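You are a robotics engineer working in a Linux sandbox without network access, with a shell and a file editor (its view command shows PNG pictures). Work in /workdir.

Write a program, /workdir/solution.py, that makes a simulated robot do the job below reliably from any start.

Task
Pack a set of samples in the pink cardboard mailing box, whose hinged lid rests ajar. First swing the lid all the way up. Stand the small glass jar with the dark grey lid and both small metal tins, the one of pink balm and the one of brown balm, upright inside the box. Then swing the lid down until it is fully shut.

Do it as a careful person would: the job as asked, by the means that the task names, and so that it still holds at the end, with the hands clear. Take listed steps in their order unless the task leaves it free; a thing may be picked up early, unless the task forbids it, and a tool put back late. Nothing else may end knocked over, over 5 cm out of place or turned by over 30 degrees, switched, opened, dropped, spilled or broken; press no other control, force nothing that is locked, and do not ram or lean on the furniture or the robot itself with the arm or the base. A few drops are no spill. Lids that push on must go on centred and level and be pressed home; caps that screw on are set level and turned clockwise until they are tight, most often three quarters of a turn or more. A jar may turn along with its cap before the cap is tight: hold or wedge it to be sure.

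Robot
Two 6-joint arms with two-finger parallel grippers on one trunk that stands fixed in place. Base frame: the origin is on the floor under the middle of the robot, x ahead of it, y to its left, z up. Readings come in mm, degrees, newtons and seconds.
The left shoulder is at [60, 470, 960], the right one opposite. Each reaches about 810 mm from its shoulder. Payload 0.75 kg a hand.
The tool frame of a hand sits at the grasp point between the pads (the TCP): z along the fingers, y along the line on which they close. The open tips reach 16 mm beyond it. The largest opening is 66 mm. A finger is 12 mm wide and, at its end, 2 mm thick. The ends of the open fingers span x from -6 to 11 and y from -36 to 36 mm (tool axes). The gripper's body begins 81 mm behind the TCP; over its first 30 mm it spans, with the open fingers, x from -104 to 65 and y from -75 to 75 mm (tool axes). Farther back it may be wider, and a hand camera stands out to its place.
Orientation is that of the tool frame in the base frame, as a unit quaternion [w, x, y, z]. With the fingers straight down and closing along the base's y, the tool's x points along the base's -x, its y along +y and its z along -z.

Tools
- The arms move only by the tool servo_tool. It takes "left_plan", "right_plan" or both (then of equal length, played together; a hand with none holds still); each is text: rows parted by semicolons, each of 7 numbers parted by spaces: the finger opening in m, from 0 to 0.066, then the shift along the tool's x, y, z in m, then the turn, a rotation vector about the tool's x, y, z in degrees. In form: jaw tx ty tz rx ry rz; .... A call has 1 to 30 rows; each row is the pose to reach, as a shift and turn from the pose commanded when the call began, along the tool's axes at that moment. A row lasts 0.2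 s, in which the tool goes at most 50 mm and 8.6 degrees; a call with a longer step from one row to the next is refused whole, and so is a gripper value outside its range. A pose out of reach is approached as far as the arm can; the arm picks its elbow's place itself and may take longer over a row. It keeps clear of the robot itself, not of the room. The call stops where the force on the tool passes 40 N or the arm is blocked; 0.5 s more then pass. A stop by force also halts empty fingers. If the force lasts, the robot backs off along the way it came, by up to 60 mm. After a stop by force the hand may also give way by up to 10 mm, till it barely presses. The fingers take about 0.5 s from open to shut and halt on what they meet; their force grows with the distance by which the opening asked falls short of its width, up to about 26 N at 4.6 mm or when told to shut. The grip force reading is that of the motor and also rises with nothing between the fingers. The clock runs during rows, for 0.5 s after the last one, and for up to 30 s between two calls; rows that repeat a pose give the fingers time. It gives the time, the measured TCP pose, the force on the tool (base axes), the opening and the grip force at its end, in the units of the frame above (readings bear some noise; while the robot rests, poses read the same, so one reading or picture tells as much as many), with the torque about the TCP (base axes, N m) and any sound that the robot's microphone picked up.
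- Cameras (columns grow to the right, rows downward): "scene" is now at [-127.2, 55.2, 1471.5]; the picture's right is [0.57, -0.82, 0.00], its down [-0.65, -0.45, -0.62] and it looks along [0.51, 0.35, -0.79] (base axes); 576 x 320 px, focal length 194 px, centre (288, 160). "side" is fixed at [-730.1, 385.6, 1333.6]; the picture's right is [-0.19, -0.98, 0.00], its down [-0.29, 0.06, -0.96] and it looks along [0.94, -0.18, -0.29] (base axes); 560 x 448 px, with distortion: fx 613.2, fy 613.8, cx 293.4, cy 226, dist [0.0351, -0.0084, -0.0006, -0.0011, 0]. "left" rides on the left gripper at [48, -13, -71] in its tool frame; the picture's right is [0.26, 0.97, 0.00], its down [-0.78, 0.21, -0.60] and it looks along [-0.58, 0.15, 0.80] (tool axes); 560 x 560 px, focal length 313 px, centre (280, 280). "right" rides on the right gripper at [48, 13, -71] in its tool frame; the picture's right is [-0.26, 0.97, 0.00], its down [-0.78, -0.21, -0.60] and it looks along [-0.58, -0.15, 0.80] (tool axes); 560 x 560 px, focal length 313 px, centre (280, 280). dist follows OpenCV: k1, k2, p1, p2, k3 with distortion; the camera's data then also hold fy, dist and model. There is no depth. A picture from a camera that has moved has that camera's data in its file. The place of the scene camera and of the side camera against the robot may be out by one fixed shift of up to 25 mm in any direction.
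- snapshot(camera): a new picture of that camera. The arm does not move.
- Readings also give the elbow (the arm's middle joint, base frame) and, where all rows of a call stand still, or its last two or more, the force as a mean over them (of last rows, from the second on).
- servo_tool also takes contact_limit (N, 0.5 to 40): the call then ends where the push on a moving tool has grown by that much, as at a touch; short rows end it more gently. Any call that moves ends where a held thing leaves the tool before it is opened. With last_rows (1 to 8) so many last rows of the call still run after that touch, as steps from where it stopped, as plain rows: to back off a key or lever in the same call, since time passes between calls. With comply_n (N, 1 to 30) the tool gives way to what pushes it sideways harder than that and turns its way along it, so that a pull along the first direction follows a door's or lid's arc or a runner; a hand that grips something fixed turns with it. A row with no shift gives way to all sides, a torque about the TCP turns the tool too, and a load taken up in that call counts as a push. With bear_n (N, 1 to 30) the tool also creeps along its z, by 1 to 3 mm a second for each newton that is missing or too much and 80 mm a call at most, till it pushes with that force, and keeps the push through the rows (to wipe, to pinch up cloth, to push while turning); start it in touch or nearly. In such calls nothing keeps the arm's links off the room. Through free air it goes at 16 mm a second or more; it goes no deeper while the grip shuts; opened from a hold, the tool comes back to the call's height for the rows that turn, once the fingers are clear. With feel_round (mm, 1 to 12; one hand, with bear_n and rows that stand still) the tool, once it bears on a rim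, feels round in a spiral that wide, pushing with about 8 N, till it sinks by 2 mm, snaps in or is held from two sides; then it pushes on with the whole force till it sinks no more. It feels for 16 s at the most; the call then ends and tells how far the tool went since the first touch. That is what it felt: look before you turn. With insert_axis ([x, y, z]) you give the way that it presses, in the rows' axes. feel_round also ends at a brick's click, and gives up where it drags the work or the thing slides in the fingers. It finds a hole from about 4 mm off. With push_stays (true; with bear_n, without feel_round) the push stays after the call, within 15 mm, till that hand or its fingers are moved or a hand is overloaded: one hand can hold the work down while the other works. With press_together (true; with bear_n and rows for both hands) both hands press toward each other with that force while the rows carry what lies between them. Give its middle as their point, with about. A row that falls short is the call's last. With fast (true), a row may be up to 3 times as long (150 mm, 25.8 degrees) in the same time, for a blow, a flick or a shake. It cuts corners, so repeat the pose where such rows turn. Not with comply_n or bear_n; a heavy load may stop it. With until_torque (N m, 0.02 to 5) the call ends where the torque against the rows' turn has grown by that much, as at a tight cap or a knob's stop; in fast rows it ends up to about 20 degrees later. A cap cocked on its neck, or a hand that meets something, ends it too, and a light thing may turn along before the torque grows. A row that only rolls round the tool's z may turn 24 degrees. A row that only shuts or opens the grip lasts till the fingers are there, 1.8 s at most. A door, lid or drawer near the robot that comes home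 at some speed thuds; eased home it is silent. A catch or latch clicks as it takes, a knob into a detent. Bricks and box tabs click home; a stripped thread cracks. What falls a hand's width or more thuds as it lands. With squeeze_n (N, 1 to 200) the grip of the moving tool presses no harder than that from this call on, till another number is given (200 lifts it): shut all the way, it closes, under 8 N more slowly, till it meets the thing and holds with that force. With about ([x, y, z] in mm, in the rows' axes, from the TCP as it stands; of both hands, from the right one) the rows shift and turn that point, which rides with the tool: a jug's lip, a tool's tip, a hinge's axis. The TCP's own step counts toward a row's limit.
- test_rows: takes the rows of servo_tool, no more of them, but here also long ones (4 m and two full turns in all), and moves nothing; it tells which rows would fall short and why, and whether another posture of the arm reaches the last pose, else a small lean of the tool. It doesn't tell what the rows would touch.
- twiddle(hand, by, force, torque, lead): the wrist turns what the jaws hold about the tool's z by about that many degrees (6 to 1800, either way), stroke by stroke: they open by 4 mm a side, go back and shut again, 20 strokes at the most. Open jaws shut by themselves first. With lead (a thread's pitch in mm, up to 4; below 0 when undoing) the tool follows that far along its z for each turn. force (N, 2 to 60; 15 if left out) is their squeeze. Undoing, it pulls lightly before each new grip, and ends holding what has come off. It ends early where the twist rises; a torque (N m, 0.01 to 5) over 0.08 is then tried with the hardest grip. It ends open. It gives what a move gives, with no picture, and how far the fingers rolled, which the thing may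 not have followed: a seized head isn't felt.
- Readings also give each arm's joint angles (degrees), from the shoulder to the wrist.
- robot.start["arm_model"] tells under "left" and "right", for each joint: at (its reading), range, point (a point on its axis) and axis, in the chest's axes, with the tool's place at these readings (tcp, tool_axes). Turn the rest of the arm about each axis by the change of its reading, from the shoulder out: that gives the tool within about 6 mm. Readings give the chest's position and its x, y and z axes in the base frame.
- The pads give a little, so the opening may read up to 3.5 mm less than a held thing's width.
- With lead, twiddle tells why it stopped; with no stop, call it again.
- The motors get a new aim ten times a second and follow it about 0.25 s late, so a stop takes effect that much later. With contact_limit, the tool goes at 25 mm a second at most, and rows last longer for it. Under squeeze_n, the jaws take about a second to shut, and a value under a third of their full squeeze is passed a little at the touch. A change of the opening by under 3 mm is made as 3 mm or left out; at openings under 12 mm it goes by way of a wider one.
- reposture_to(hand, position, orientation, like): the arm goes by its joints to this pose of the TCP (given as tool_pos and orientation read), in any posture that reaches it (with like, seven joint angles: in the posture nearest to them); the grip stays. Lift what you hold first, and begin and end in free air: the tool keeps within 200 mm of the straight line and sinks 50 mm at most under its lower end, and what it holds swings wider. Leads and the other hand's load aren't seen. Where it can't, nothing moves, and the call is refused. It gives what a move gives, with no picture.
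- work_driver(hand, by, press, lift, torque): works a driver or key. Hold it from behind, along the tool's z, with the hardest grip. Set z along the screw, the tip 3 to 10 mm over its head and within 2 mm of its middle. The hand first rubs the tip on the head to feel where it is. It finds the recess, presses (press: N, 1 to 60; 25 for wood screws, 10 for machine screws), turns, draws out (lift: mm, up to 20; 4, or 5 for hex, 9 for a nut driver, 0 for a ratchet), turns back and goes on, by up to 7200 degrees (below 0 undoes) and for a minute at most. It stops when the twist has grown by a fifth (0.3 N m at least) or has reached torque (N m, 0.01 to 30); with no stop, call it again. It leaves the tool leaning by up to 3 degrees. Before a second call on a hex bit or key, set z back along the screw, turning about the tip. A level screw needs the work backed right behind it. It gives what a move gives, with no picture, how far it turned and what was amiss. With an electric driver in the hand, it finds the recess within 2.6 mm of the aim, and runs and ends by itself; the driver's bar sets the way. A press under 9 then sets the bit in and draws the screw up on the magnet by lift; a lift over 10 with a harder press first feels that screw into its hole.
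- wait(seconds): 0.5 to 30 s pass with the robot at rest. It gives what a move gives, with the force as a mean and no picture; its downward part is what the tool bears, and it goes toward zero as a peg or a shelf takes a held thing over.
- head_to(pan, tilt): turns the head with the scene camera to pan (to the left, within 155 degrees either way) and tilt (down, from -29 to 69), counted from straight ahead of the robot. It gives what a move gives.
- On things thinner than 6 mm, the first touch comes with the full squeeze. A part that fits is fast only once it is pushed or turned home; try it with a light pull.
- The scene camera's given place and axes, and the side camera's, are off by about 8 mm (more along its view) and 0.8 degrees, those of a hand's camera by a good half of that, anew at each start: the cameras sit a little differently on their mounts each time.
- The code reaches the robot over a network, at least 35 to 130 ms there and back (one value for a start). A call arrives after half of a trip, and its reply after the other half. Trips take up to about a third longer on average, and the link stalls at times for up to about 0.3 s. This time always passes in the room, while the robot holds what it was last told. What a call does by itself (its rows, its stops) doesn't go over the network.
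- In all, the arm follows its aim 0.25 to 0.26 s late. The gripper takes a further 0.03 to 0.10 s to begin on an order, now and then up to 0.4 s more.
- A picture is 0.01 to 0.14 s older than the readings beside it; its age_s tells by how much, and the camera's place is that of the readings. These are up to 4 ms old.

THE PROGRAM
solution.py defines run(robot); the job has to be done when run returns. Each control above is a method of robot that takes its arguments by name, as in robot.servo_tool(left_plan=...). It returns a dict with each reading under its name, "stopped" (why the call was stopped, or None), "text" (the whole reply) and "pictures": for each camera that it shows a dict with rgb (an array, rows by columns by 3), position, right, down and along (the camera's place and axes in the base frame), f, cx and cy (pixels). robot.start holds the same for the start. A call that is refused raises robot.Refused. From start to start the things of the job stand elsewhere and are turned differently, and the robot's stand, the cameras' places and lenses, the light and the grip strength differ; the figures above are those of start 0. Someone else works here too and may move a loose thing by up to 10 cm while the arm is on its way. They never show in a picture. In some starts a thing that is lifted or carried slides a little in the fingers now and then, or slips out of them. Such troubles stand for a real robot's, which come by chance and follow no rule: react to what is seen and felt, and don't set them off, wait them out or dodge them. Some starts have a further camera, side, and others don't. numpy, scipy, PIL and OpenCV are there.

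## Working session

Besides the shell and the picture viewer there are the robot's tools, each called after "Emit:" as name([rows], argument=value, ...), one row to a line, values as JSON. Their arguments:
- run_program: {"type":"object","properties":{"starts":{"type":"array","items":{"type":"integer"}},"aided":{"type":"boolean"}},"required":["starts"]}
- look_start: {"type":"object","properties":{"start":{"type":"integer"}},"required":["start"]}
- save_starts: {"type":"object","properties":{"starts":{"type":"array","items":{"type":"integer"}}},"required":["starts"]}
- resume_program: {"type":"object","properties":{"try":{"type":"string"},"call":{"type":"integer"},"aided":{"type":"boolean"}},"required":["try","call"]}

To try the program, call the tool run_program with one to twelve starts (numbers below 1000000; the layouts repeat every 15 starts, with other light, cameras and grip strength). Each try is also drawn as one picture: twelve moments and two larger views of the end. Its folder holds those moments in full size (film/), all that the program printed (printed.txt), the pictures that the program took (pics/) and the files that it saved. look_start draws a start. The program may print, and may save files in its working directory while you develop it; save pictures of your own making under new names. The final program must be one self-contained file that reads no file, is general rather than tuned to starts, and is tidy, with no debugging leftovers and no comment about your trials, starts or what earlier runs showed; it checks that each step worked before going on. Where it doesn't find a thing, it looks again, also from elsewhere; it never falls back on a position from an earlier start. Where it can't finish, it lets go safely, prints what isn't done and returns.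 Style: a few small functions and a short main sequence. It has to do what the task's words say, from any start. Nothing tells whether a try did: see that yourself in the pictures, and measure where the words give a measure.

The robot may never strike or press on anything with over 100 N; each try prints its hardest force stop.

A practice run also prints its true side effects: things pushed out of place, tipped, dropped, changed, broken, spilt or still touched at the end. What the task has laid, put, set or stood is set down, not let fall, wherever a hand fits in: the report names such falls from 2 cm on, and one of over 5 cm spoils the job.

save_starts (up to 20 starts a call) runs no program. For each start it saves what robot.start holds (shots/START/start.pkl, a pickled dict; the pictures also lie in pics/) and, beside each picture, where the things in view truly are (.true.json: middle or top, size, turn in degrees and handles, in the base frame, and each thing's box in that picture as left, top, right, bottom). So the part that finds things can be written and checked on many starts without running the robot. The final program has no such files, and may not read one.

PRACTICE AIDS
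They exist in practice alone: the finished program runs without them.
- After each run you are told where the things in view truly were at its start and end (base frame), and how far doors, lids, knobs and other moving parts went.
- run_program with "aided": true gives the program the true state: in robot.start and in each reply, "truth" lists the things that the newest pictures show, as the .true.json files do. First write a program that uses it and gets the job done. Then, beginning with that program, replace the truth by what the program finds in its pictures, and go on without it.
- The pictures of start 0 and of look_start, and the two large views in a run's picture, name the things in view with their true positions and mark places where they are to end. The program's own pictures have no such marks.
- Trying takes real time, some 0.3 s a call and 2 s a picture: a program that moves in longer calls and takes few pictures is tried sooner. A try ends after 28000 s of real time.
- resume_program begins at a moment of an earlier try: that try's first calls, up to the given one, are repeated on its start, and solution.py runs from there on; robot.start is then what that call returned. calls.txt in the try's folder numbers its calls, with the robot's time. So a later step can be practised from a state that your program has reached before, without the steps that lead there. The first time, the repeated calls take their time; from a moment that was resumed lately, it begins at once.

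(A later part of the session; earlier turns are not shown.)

Emit:
run_program(starts=[330,331,332,333,334,335,336])

```text
start 330: the program ran to its end; ended at 386 s after 292 calls; force stops 0; side effects: none; picture: runs/039_start330/film.png
truly, at the start (base frame, mm): pink mailer lid middle [403.0, 330.0, 847.0], turned to 29.3 degrees (shut 0.0, open 130.0); sample jar middle [360.0, 110.0, 774.0], turned -90.0 degrees; pink mailer inside top [400.0, 330.0, 753.0], turned -90.0 degrees; balm tin middle [368.0, -82.0, 771.0], turned 149.0 degrees; balm tin middle [365.0, 191.0, 771.0], turned 0.0 degrees; glass cleaner spray trigger middle [430.0, -253.0, 975.0], turned to -0.0 degrees (shut 0.0, open 20.0); glass cleaner spray middle [430.0, -290.0, 885.0], turned -90.0 degrees; card reader middle [480.0, -460.0, 761.0], turned -78.0 degrees; pink mailer middle [400.0, 330.0, 780.0], turned -90.0 degrees; eye shadow palette lid middle [556.0, 546.0, 805.0], turned to 105.0 degrees (shut 0.0, open 125.0); eye shadow palette middle [500.0, 540.0, 756.0], turned -84.0 degrees; airbrush compressor vent valve middle [643.0, -150.0, 939.0], turned to 0.0 degrees (shut 0.0, open 90.0); lid middle [360.0, 110.0, 795.0], turned -90.0 degrees; card reader charger middle [730.0, -450.0, 768.0], turned -90.0 degrees; lip gloss middle [480.0, 690.0, 802.0], turned -90.0 degrees
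truly, at the end (base frame, mm): pink mailer lid middle [405.0, 326.0, 812.0], turned to -0.0 degrees (shut 0.0, open 130.0); sample jar middle [407.0, 376.0, 777.0], turned -109.0 degrees; balm tin middle [406.0, 317.0, 774.0], turned -91.0 degrees; balm tin middle [407.0, 262.0, 774.0], turned 2.0 degrees; lid middle [407.0, 376.0, 798.0], turned -109.0 degrees; eye shadow palette lid middle [556.0, 546.0, 805.0], turned to 105.0 degrees (shut 0.0, open 125.0); pink mailer middle [411.0, 326.0, 780.0], turned -90.0 degrees; eye shadow palette middle [500.0, 540.0, 756.0], turned -84.0 degrees; glass cleaner spray trigger middle [430.0, -253.0, 975.0], turned to -0.0 degrees (shut 0.0, open 20.0); lip gloss middle [480.0, 690.0, 802.0], turned -90.0 degrees; lip gloss middle [450.0, 730.0, 802.0], turned -90.0 degrees; glass cleaner spray middle [430.0, -290.0, 885.0], turned -90.0 degrees; bulb mirror middle [740.0, 470.0, 985.0], turned -90.0 degrees; bulb mirror power switch middle [666.0, 619.0, 800.0], slid to 0.0 (shut 0.0, open 18.0); lip gloss middle [480.0, 770.0, 802.0], turned -90.0 degrees; card reader middle [480.0, -460.0, 761.0], turned -78.0 degrees
truly, parts that move: pink mailer lid turns from 0 (shut) to 130 (open) degrees: 29.3 at the start, -0 to 130 on the way, -0 at the end; glass cleaner spray trigger turns from 0 (shut) to 20 (open) degrees: -0 at the start, -0 to -0 on the way, -0 at the end; eye shadow palette lid turns from 0 (shut) to 125 (open) degrees: 105 at the start, 105 to 105 on the way, 105 at the end; airbrush compressor vent valve turns from 0 (shut) to 90 (open) degrees: 0 at the start, 0 to 0 on the way, 0 at the end; bulb mirror power switch slides from 0 (shut) to 18 (open) mm: 0 at the start, 0 to 0 on the way, 0 at the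 end; airbrush air slider slides from 0 (shut) to 18 (open) mm: 0 at the start, 0 to 0 on the way, 0 at the end; airbrush compressor power switch slides from 0 (shut) to 18 (open) mm: 0 at the start, 0 to 0 on the way, 0 at the end; mirror table blushers drawer slides from 0 (shut) to 330 (open) mm: 0 at the start, 0 to 0 on the way, 0 at the end
Trying again: the tin of pink balm is not where it was
Done: the samples stand in the box and its lid is shut.

start 331: the program ran to its end; ended at 259 s after 173 calls; force stops 0; side effects: none; picture: runs/039_start331/film.png
truly, at the start (base frame, mm): pink mailer lid middle [453.0, 330.0, 847.0], turned to 29.3 degrees (shut 0.0, open 130.0); sample jar middle [410.0, 110.0, 774.0], turned -90.0 degrees; pink mailer inside top [450.0, 330.0, 753.0], turned -90.0 degrees; balm tin middle [411.0, 35.0, 771.0], turned 174.0 degrees; balm tin middle [489.0, 123.0, 771.0], turned -85.0 degrees; lid middle [410.0, 110.0, 795.0], turned -90.0 degrees; airbrush air slider middle [554.0, 17.0, 864.0], slid to 0.0 (shut 0.0, open 18.0); airbrush middle [521.0, 25.0, 814.0], turned -120.0 degrees; glass cleaner spray trigger middle [480.0, -253.0, 975.0], turned to -0.0 degrees (shut 0.0, open 20.0); airbrush holder middle [530.0, 20.0, 767.0], turned -120.0 degrees; air hose middle [521.0, -89.0, 763.0]; pink mailer middle [450.0, 330.0, 780.0], turned -90.0 degrees; airbrush compressor power switch middle [646.0, -111.0, 898.0], slid to 0.0 (shut 0.0, open 18.0); glass cleaner spray middle [480.0, -290.0, 885.0], turned -90.0 degrees; airbrush compressor vent valve middle [693.0, -150.0, 939.0], turned to 0.0 degrees (shut 0.0, open 90.0)
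truly, at the end (base frame, mm): pink mailer lid middle [440.0, 329.0, 812.0], turned to -0.0 degrees (shut 0.0, open 130.0); sample jar middle [449.0, 382.0, 777.0], turned -44.0 degrees; balm tin middle [449.0, 325.0, 774.0], turned 130.0 degrees; balm tin middle [450.0, 268.0, 774.0], turned -84.0 degrees; lid middle [449.0, 382.0, 798.0], turned -44.0 degrees; pink mailer middle [446.0, 329.0, 780.0], turned -91.0 degrees; eye shadow palette lid middle [606.0, 546.0, 805.0], turned to 105.0 degrees (shut 0.0, open 125.0); eye shadow palette middle [550.0, 540.0, 756.0], turned -84.0 degrees; lip gloss middle [530.0, 690.0, 802.0], turned -90.0 degrees; glass cleaner spray trigger middle [480.0, -253.0, 975.0], turned to -0.0 degrees (shut 0.0, open 20.0); lip gloss middle [500.0, 730.0, 802.0], turned -90.0 degrees; glass cleaner spray middle [480.0, -290.0, 885.0], turned -90.0 degrees; bulb mirror middle [790.0, 470.0, 985.0], turned -90.0 degrees; lip gloss middle [530.0, 770.0, 802.0], turned -90.0 degrees; card reader middle [530.0, -460.0, 761.0], turned -78.0 degrees; microfibre cloth middle [635.0, 167.0, 753.0], its own corners [[562.0, 246.0, 754.0], [558.0, 99.0, 753.0], [705.0, 91.0, 755.0], [709.0, 238.0, 754.0]], 100% lying open
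truly, parts that move: pink mailer lid turns from 0 (shut) to 130 (open) degrees: 29.3 at the start, -0 to 130 on the way, -0 at the end; airbrush air slider slides from 0 (shut) to 18 (open) mm: 0 at the start, 0 to 0 on the way, 0 at the end; glass cleaner spray trigger turns from 0 (shut) to 20 (open) degrees: -0 at the start, -0 to -0 on the way, -0 at the end; airbrush compressor power switch slides from 0 (shut) to 18 (open) mm: 0 at the start, 0 to 0 on the way, 0 at the end; airbrush compressor vent valve turns from 0 (shut) to 90 (open) degrees: 0 at the start, 0 to 0 on the way, 0 at the end; eye shadow palette lid turns from 0 (shut) to 125 (open) degrees: 105 at the start, 105 to 105 on the way, 105 at the end; bulb mirror power switch slides from 0 (shut) to 18 (open) mm: 0 at the start, 0 to 0 on the way, 0 at the end
Done: the samples stand in the box and its lid is shut.

start 332: the program ran to its end; ended at 237 s after 170 calls; force stops 0; side effects: none; picture: runs/039_start332/film.png
truly, at the start (base frame, mm): pink mailer lid middle [453.0, 330.0, 847.0], turned to 29.3 degrees (shut 0.0, open 130.0); sample jar middle [410.0, 110.0, 774.0], turned -90.0 degrees; pink mailer inside top [450.0, 330.0, 753.0], turned -90.0 degrees; balm tin middle [392.0, -5.0, 771.0], turned 64.0 degrees; balm tin middle [427.0, 170.0, 771.0], turned 92.0 degrees; lid middle [410.0, 110.0, 795.0], turned -90.0 degrees; airbrush air slider middle [554.0, 17.0, 864.0], slid to 0.0 (shut 0.0, open 18.0); airbrush middle [521.0, 25.0, 814.0], turned -120.0 degrees; glass cleaner spray trigger middle [480.0, -253.0, 975.0], turned to -0.0 degrees (shut 0.0, open 20.0); pink mailer middle [450.0, 330.0, 780.0], turned -90.0 degrees; airbrush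 holder middle [530.0, 20.0, 767.0], turned -120.0 degrees; air hose middle [521.0, -89.0, 763.0]; airbrush compressor power switch middle [646.0, -111.0, 898.0], slid to 0.0 (shut 0.0, open 18.0); glass cleaner spray middle [480.0, -290.0, 885.0], turned -90.0 degrees
truly, at the end (base frame, mm): pink mailer lid middle [439.0, 329.0, 812.0], turned to -0.0 degrees (shut 0.0, open 130.0); sample jar middle [445.0, 387.0, 777.0], turned -68.0 degrees; balm tin middle [448.0, 327.0, 774.0], turned 62.0 degrees; balm tin middle [452.0, 266.0, 774.0], turned 91.0 degrees; lid middle [445.0, 387.0, 798.0], turned -68.0 degrees; pink mailer middle [445.0, 329.0, 780.0], turned -90.0 degrees; eye shadow palette lid middle [606.0, 546.0, 805.0], turned to 105.0 degrees (shut 0.0, open 125.0); eye shadow palette middle [550.0, 540.0, 756.0], turned -84.0 degrees; lip gloss middle [530.0, 690.0, 802.0], turned -90.0 degrees; glass cleaner spray trigger middle [480.0, -253.0, 975.0], turned to -0.0 degrees (shut 0.0, open 20.0); lip gloss middle [500.0, 730.0, 802.0], turned -90.0 degrees; glass cleaner spray middle [480.0, -290.0, 885.0], turned -90.0 degrees; bulb mirror middle [790.0, 470.0, 985.0], turned -90.0 degrees; lip gloss middle [530.0, 770.0, 802.0], turned -90.0 degrees; card reader middle [530.0, -460.0, 761.0], turned -78.0 degrees; microfibre cloth middle [635.0, 167.0, 753.0], its own corners [[562.0, 246.0, 754.0], [558.0, 99.0, 753.0], [705.0, 91.0, 755.0], [709.0, 238.0, 754.0]], 100% lying open
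truly, parts that move: pink mailer lid turns from 0 (shut) to 130 (open) degrees: 29.3 at the start, 0 to 130 on the way, -0 at the end; airbrush air slider slides from 0 (shut) to 18 (open) mm: 0 at the start, 0 to 0 on the way, 0 at the end; glass cleaner spray trigger turns from 0 (shut) to 20 (open) degrees: -0 at the start, -0 to -0 on the way, -0 at the end; airbrush compressor power switch slides from 0 (shut) to 18 (open) mm: 0 at the start, 0 to 0 on the way, 0 at the end; eye shadow palette lid turns from 0 (shut) to 125 (open) degrees: 105 at the start, 105 to 105 on the way, 105 at the end; bulb mirror power switch slides from 0 (shut) to 18 (open) mm: 0 at the start, 0 to 0 on the way, 0 at the end; airbrush compressor vent valve turns from 0 (shut) to 90 (open) degrees: 0 at the start, 0 to 0 on the way, 0 at the end; mirror table blushers drawer slides from 0 (shut) to 330 (open) mm: 0 at the start, 0 to 0 on the way, 0 at the end
Done: the samples stand in the box and its lid is shut.

start 333: the program ran to its end; ended at 325 s after 222 calls; force stops 0; side effects: none; picture: runs/039_start333/film.png
truly, at the start (base frame, mm): pink mailer lid middle [353.0, 330.0, 847.0], turned to 29.3 degrees (shut 0.0, open 130.0); sample jar middle [310.0, 110.0, 774.0], turned -90.0 degrees; pink mailer inside top [350.0, 330.0, 753.0], turned -90.0 degrees; balm tin middle [303.0, -160.0, 771.0], turned -17.0 degrees; balm tin middle [310.0, 182.0, 771.0], turned 83.0 degrees; glass cleaner spray trigger middle [380.0, -253.0, 975.0], turned to -0.0 degrees (shut 0.0, open 20.0); glass cleaner spray middle [380.0, -290.0, 885.0], turned -90.0 degrees; card reader middle [430.0, -460.0, 761.0], turned -78.0 degrees; pink mailer middle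 [350.0, 330.0, 780.0], turned -90.0 degrees; lid middle [310.0, 110.0, 795.0], turned -90.0 degrees; eye shadow palette lid middle [506.0, 546.0, 805.0], turned to 105.0 degrees (shut 0.0, open 125.0); airbrush compressor vent valve middle [593.0, -150.0, 939.0], turned to 0.0 degrees (shut 0.0, open 90.0); card reader charger middle [680.0, -450.0, 768.0], turned -90.0 degrees; eye shadow palette middle [450.0, 540.0, 756.0], turned -84.0 degrees; airbrush compressor power switch middle [546.0, -111.0, 898.0], slid to 0.0 (shut 0.0, open 18.0); bulb mirror middle [690.0, 470.0, 985.0], turned -90.0 degrees
truly, at the end (base frame, mm): pink mailer lid middle [335.0, 326.0, 812.0], turned to -0.0 degrees (shut 0.0, open 130.0); sample jar middle [343.0, 382.0, 777.0], turned -94.0 degrees; pink mailer inside top [341.0, 326.0, 753.0], turned -89.0 degrees; balm tin middle [346.0, 325.0, 774.0], turned 81.0 degrees; balm tin middle [353.0, 267.0, 774.0], turned 83.0 degrees; lid middle [343.0, 382.0, 798.0], turned -94.0 degrees; glass cleaner spray trigger middle [380.0, -253.0, 975.0], turned to -0.0 degrees (shut 0.0, open 20.0); pink mailer middle [341.0, 326.0, 780.0], turned -89.0 degrees; eye shadow palette lid middle [506.0, 546.0, 805.0], turned to 105.0 degrees (shut 0.0, open 125.0); eye shadow palette middle [450.0, 540.0, 756.0], turned -84.0 degrees; glass cleaner spray middle [380.0, -290.0, 885.0], turned -90.0 degrees; lip gloss middle [430.0, 690.0, 802.0], turned -90.0 degrees; lip gloss middle [400.0, 730.0, 802.0], turned -90.0 degrees; card reader middle [430.0, -460.0, 761.0], turned -78.0 degrees; bulb mirror middle [690.0, 470.0, 985.0], turned -90.0 degrees; lip gloss middle [430.0, 770.0, 802.0], turned -90.0 degrees
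truly, parts that move: pink mailer lid turns from 0 (shut) to 130 (open) degrees: 29.3 at the start, -0 to 130 on the way, -0 at the end; glass cleaner spray trigger turns from 0 (shut) to 20 (open) degrees: -0 at the start, -0 to -0 on the way, -0 at the end; eye shadow palette lid turns from 0 (shut) to 125 (open) degrees: 105 at the start, 105 to 105 on the way, 105 at the end; airbrush compressor vent valve turns from 0 (shut) to 90 (open) degrees: 0 at the start, 0 to 0 on the way, 0 at the end; airbrush compressor power switch slides from 0 (shut) to 18 (open) mm: 0 at the start, 0 to 0 on the way, 0 at the end; airbrush air slider slides from 0 (shut) to 18 (open) mm: 0 at the start, 0 to 0 on the way, 0 at the end; mirror table blushers drawer slides from 0 (shut) to 330 (open) mm: 0 at the start, 0 to 0 on the way, 0 at the end
Done: the samples stand in the box and its lid is shut.

start 334: the program ran to its end; ended at 253 s after 188 calls; force stops 1, the hardest at 45 N; side effects: none; picture: runs/039_start334/film.png
truly, at the start (base frame, mm): pink mailer lid middle [353.0, 380.0, 847.0], turned to 29.3 degrees (shut 0.0, open 130.0); sample jar middle [310.0, 160.0, 774.0], turned -90.0 degrees; pink mailer inside top [350.0, 380.0, 753.0], turned -90.0 degrees; balm tin middle [310.0, 20.0, 771.0], turned -90.0 degrees; balm tin middle [292.0, 231.0, 771.0], turned 128.0 degrees; glass cleaner spray trigger middle [380.0, -203.0, 975.0], turned to -0.0 degrees (shut 0.0, open 20.0); card reader middle [430.0, -410.0, 761.0], turned -78.0 degrees; glass cleaner spray middle [380.0, -240.0, 885.0], turned -90.0 degrees; pink mailer middle [350.0, 380.0, 780.0], turned -90.0 degrees; card reader charger middle [680.0, -400.0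, 768.0], turned -90.0 degrees; lid middle [310.0, 160.0, 795.0], turned -90.0 degrees; airbrush compressor vent valve middle [593.0, -100.0, 939.0], turned to 0.0 degrees (shut 0.0, open 90.0); airbrush air slider middle [454.0, 67.0, 864.0], slid to 0.0 (shut 0.0, open 18.0); eye shadow palette lid middle [506.0, 596.0, 805.0], turned to 105.0 degrees (shut 0.0, open 125.0)
truly, at the end (base frame, mm): pink mailer lid middle [336.0, 379.0, 812.0], turned to -0.0 degrees (shut 0.0, open 130.0); sample jar middle [339.0, 434.0, 777.0], turned -89.0 degrees; balm tin middle [345.0, 374.0, 774.0], turned -92.0 degrees; balm tin middle [345.0, 315.0, 774.0], turned 129.0 degrees; lid middle [339.0, 434.0, 798.0], turned -89.0 degrees; pink mailer middle [342.0, 379.0, 780.0], turned -89.0 degrees; eye shadow palette lid middle [506.0, 596.0, 805.0], turned to 105.0 degrees (shut 0.0, open 125.0); eye shadow palette middle [450.0, 590.0, 756.0], turned -84.0 degrees; glass cleaner spray trigger middle [380.0, -203.0, 975.0], turned to -0.0 degrees (shut 0.0, open 20.0); lip gloss middle [430.0, 740.0, 802.0], turned -90.0 degrees; lip gloss middle [400.0, 780.0, 802.0], turned -90.0 degrees; glass cleaner spray middle [380.0, -240.0, 885.0], turned -90.0 degrees; card reader middle [430.0, -410.0, 761.0], turned -78.0 degrees; lip gloss middle [430.0, 820.0, 802.0], turned -90.0 degrees; bulb mirror middle [690.0, 520.0, 985.0], turned -90.0 degrees; bulb mirror power switch middle [616.0, 669.0, 800.0], slid to 0.0 (shut 0.0, open 18.0)
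truly, parts that move: pink mailer lid turns from 0 (shut) to 130 (open) degrees: 29.3 at the start, -0 to 130 on the way, -0 at the end; glass cleaner spray trigger turns from 0 (shut) to 20 (open) degrees: -0 at the start, -0 to -0 on the way, -0 at the end; airbrush compressor vent valve turns from 0 (shut) to 90 (open) degrees: 0 at the start, 0 to 0 on the way, 0 at the end; airbrush air slider slides from 0 (shut) to 18 (open) mm: 0 at the start, 0 to 0 on the way, 0 at the end; eye shadow palette lid turns from 0 (shut) to 125 (open) degrees: 105 at the start, 105 to 105 on the way, 105 at the end; bulb mirror power switch slides from 0 (shut) to 18 (open) mm: 0 at the start, 0 to 0 on the way, 0 at the end; airbrush compressor power switch slides from 0 (shut) to 18 (open) mm: 0 at the start, 0 to 0 on the way, 0 at the end; mirror table blushers drawer slides from 0 (shut) to 330 (open) mm: 0 at the start, 0 to 0 on the way, 0 at the end
Done: the samples stand in the box and its lid is shut.

start 335: the program ran to its end; ended at 260 s after 178 calls; force stops 0; side effects: none; picture: runs/039_start335/film.png
truly, at the start (base frame, mm): pink mailer lid middle [403.0, 330.0, 847.0], turned to 29.3 degrees (shut 0.0, open 130.0); sample jar middle [360.0, 110.0, 774.0], turned -90.0 degrees; pink mailer inside top [400.0, 330.0, 753.0], turned -90.0 degrees; balm tin middle [346.0, -13.0, 771.0], turned 103.0 degrees; balm tin middle [469.0, 188.0, 771.0], turned 164.0 degrees; glass cleaner spray trigger middle [430.0, -253.0, 975.0], turned to -0.0 degrees (shut 0.0, open 20.0); glass cleaner spray middle [430.0, -290.0, 885.0], turned -90.0 degrees; card reader middle [480.0, -460.0, 761.0], turned -78.0 degrees; pink mailer middle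 [400.0, 330.0, 780.0], turned -90.0 degrees; eye shadow palette lid middle [556.0, 546.0, 805.0], turned to 105.0 degrees (shut 0.0, open 125.0); eye shadow palette middle [500.0, 540.0, 756.0], turned -84.0 degrees; lip gloss middle [480.0, 690.0, 802.0], turned -90.0 degrees; lip gloss middle [450.0, 730.0, 802.0], turned -90.0 degrees; airbrush compressor vent valve middle [643.0, -150.0, 939.0], turned to 0.0 degrees (shut 0.0, open 90.0); bulb mirror middle [740.0, 470.0, 985.0], turned -90.0 degrees; card reader charger middle [730.0, -450.0, 768.0], turned -90.0 degrees
truly, at the end (base frame, mm): pink mailer lid middle [407.0, 329.0, 812.0], turned to -0.0 degrees (shut 0.0, open 130.0); sample jar middle [408.0, 383.0, 777.0], turned -90.0 degrees; balm tin middle [411.0, 326.0, 774.0], turned 119.0 degrees; balm tin middle [413.0, 269.0, 774.0], turned -15.0 degrees; lid middle [408.0, 383.0, 798.0], turned -90.0 degrees; eye shadow palette lid middle [556.0, 546.0, 805.0], turned to 105.0 degrees (shut 0.0, open 125.0); pink mailer middle [413.0, 329.0, 780.0], turned -89.0 degrees; eye shadow palette middle [500.0, 540.0, 756.0], turned -84.0 degrees; glass cleaner spray trigger middle [430.0, -253.0, 975.0], turned to -0.0 degrees (shut 0.0, open 20.0); lip gloss middle [480.0, 690.0, 802.0], turned -90.0 degrees; glass cleaner spray middle [430.0, -290.0, 885.0], turned -90.0 degrees; lip gloss middle [450.0, 730.0, 802.0], turned -90.0 degrees; bulb mirror middle [740.0, 470.0, 985.0], turned -90.0 degrees; lip gloss middle [480.0, 770.0, 802.0], turned -90.0 degrees; card reader middle [480.0, -460.0, 761.0], turned -78.0 degrees; microfibre cloth middle [585.0, 167.0, 753.0], its own corners [[512.0, 246.0, 754.0], [508.0, 99.0, 753.0], [655.0,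 91.0, 755.0], [659.0, 238.0, 754.0]], 100% lying open
truly, parts that move: pink mailer lid turns from 0 (shut) to 130 (open) degrees: 29.3 at the start, -0 to 130 on the way, -0 at the end; glass cleaner spray trigger turns from 0 (shut) to 20 (open) degrees: -0 at the start, -0 to -0 on the way, -0 at the end; eye shadow palette lid turns from 0 (shut) to 125 (open) degrees: 105 at the start, 105 to 105 on the way, 105 at the end; airbrush compressor vent valve turns from 0 (shut) to 90 (open) degrees: 0 at the start, 0 to 0 on the way, 0 at the end; bulb mirror power switch slides from 0 (shut) to 18 (open) mm: 0 at the start, 0 to 0 on the way, 0 at the end; airbrush air slider slides from 0 (shut) to 18 (open) mm: 0 at the start, 0 to 0 on the way, 0 at the end; airbrush compressor power switch slides from 0 (shut) to 18 (open) mm: 0 at the start, 0 to 0 on the way, 0 at the end; mirror table blushers drawer slides from 0 (shut) to 330 (open) mm: 0 at the start, 0 to 0 on the way, 0 at the end
Done: the samples stand in the box and its lid is shut.

start 336: the program ran to its end; ended at 324 s after 225 calls; force stops 0; side effects: none; picture: runs/039_start336/film.png
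truly, at the start (base frame, mm): pink mailer lid middle [403.0, 330.0, 847.0], turned to 29.3 degrees (shut 0.0, open 130.0); sample jar middle [360.0, 110.0, 774.0], turned -90.0 degrees; pink mailer inside top [400.0, 330.0, 753.0], turned -90.0 degrees; balm tin middle [356.0, -103.0, 771.0], turned 154.0 degrees; balm tin middle [448.0, 192.0, 771.0], turned -180.0 degrees; glass cleaner spray trigger middle [430.0, -253.0, 975.0], turned to -0.0 degrees (shut 0.0, open 20.0); glass cleaner spray middle [430.0, -290.0, 885.0], turned -90.0 degrees; card reader middle [480.0, -460.0, 761.0], turned -78.0 degrees; pink mailer middle [400.0, 330.0, 780.0], turned -90.0 degrees; airbrush compressor vent valve middle [643.0, -150.0, 939.0], turned to 0.0 degrees (shut 0.0, open 90.0); card reader charger middle [730.0, -450.0, 768.0], turned -90.0 degrees; airbrush compressor power switch middle [596.0, -111.0, 898.0], slid to 0.0 (shut 0.0, open 18.0)
truly, at the end (base frame, mm): pink mailer lid middle [393.0, 329.0, 812.0], turned to -0.0 degrees (shut 0.0, open 130.0); sample jar middle [400.0, 382.0, 777.0], turned -90.0 degrees; balm tin middle [393.0, 329.0, 774.0], turned -128.0 degrees; balm tin middle [402.0, 268.0, 774.0], turned -1.0 degrees; lid middle [400.0, 382.0, 798.0], turned -90.0 degrees; pink mailer middle [399.0, 329.0, 780.0], turned -89.0 degrees; eye shadow palette lid middle [556.0, 546.0, 805.0], turned to 105.0 degrees (shut 0.0, open 125.0); glass cleaner spray trigger middle [430.0, -253.0, 975.0], turned to -0.0 degrees (shut 0.0, open 20.0); eye shadow palette middle [500.0, 540.0, 756.0], turned -84.0 degrees; lip gloss middle [480.0, 690.0, 802.0], turned -90.0 degrees; glass cleaner spray middle [430.0, -290.0, 885.0], turned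 -90.0 degrees; lip gloss middle [450.0, 730.0, 802.0], turned -90.0 degrees; bulb mirror middle [740.0, 470.0, 985.0], turned -90.0 degrees; lip gloss middle [480.0, 770.0, 802.0], turned -90.0 degrees; card reader middle [480.0, -460.0, 761.0], turned -78.0 degrees; microfibre cloth middle [585.0, 167.0, 753.0], its own corners [[512.0, 246.0, 754.0], [508.0, 99.0, 753.0], [655.0, 91.0, 755.0], [659.0, 238.0, 754.0]], 100% lying open
truly, parts that move: pink mailer lid turns from 0 (shut) to 130 (open) degrees: 29.3 at the start, -0 to 130 on the way, -0 at the end; glass cleaner spray trigger turns from 0 (shut) to 20 (open) degrees: -0 at the start, -0 to -0 on the way, -0 at the end; airbrush compressor vent valve turns from 0 (shut) to 90 (open) degrees: 0 at the start, 0 to 0 on the way, 0 at the end; airbrush compressor power switch slides from 0 (shut) to 18 (open) mm: 0 at the start, 0 to 0 on the way, 0 at the end; eye shadow palette lid turns from 0 (shut) to 125 (open) degrees: 105 at the start, 105 to 105 on the way, 105 at the end; bulb mirror power switch slides from 0 (shut) to 18 (open) mm: 0 at the start, 0 to 0 on the way, 0 at the end; airbrush air slider slides from 0 (shut) to 18 (open) mm: 0 at the start, 0 to 0 on the way, 0 at the end; mirror table blushers drawer slides from 0 (shut) to 330 (open) mm: 0 at the start, 0 to 0 on the way, 0 at the end
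Done: the samples stand in the box and its lid is shut.
```

```bash
cd /workdir; grep -n -B3 -A3 "reposture" runs/039_start334/calls.txt | sed -n '9,30p' | tr '\n' ';'; tail -1 runs/039_start334/calls.txt; ls runs/039_start334/film
```

```text
180-180 240.1 s servo_tool;181-181 242.1 s servo_tool;182-182 244.6 s servo_tool;183:183 245.3 s reposture_to;184-184 246.5 s servo_tool;185-185 248.4 s servo_tool;186-186 250.4 s servo_tool;188 252.6 s snapshot
00_0s.png
01_24s.png
02_44s.png
03_65s.png
04_84s.png
05_101s.png
06_113s.png
07_138s.png
08_161s.png
09_190s.png
10_225s.png
11_253s.png
```

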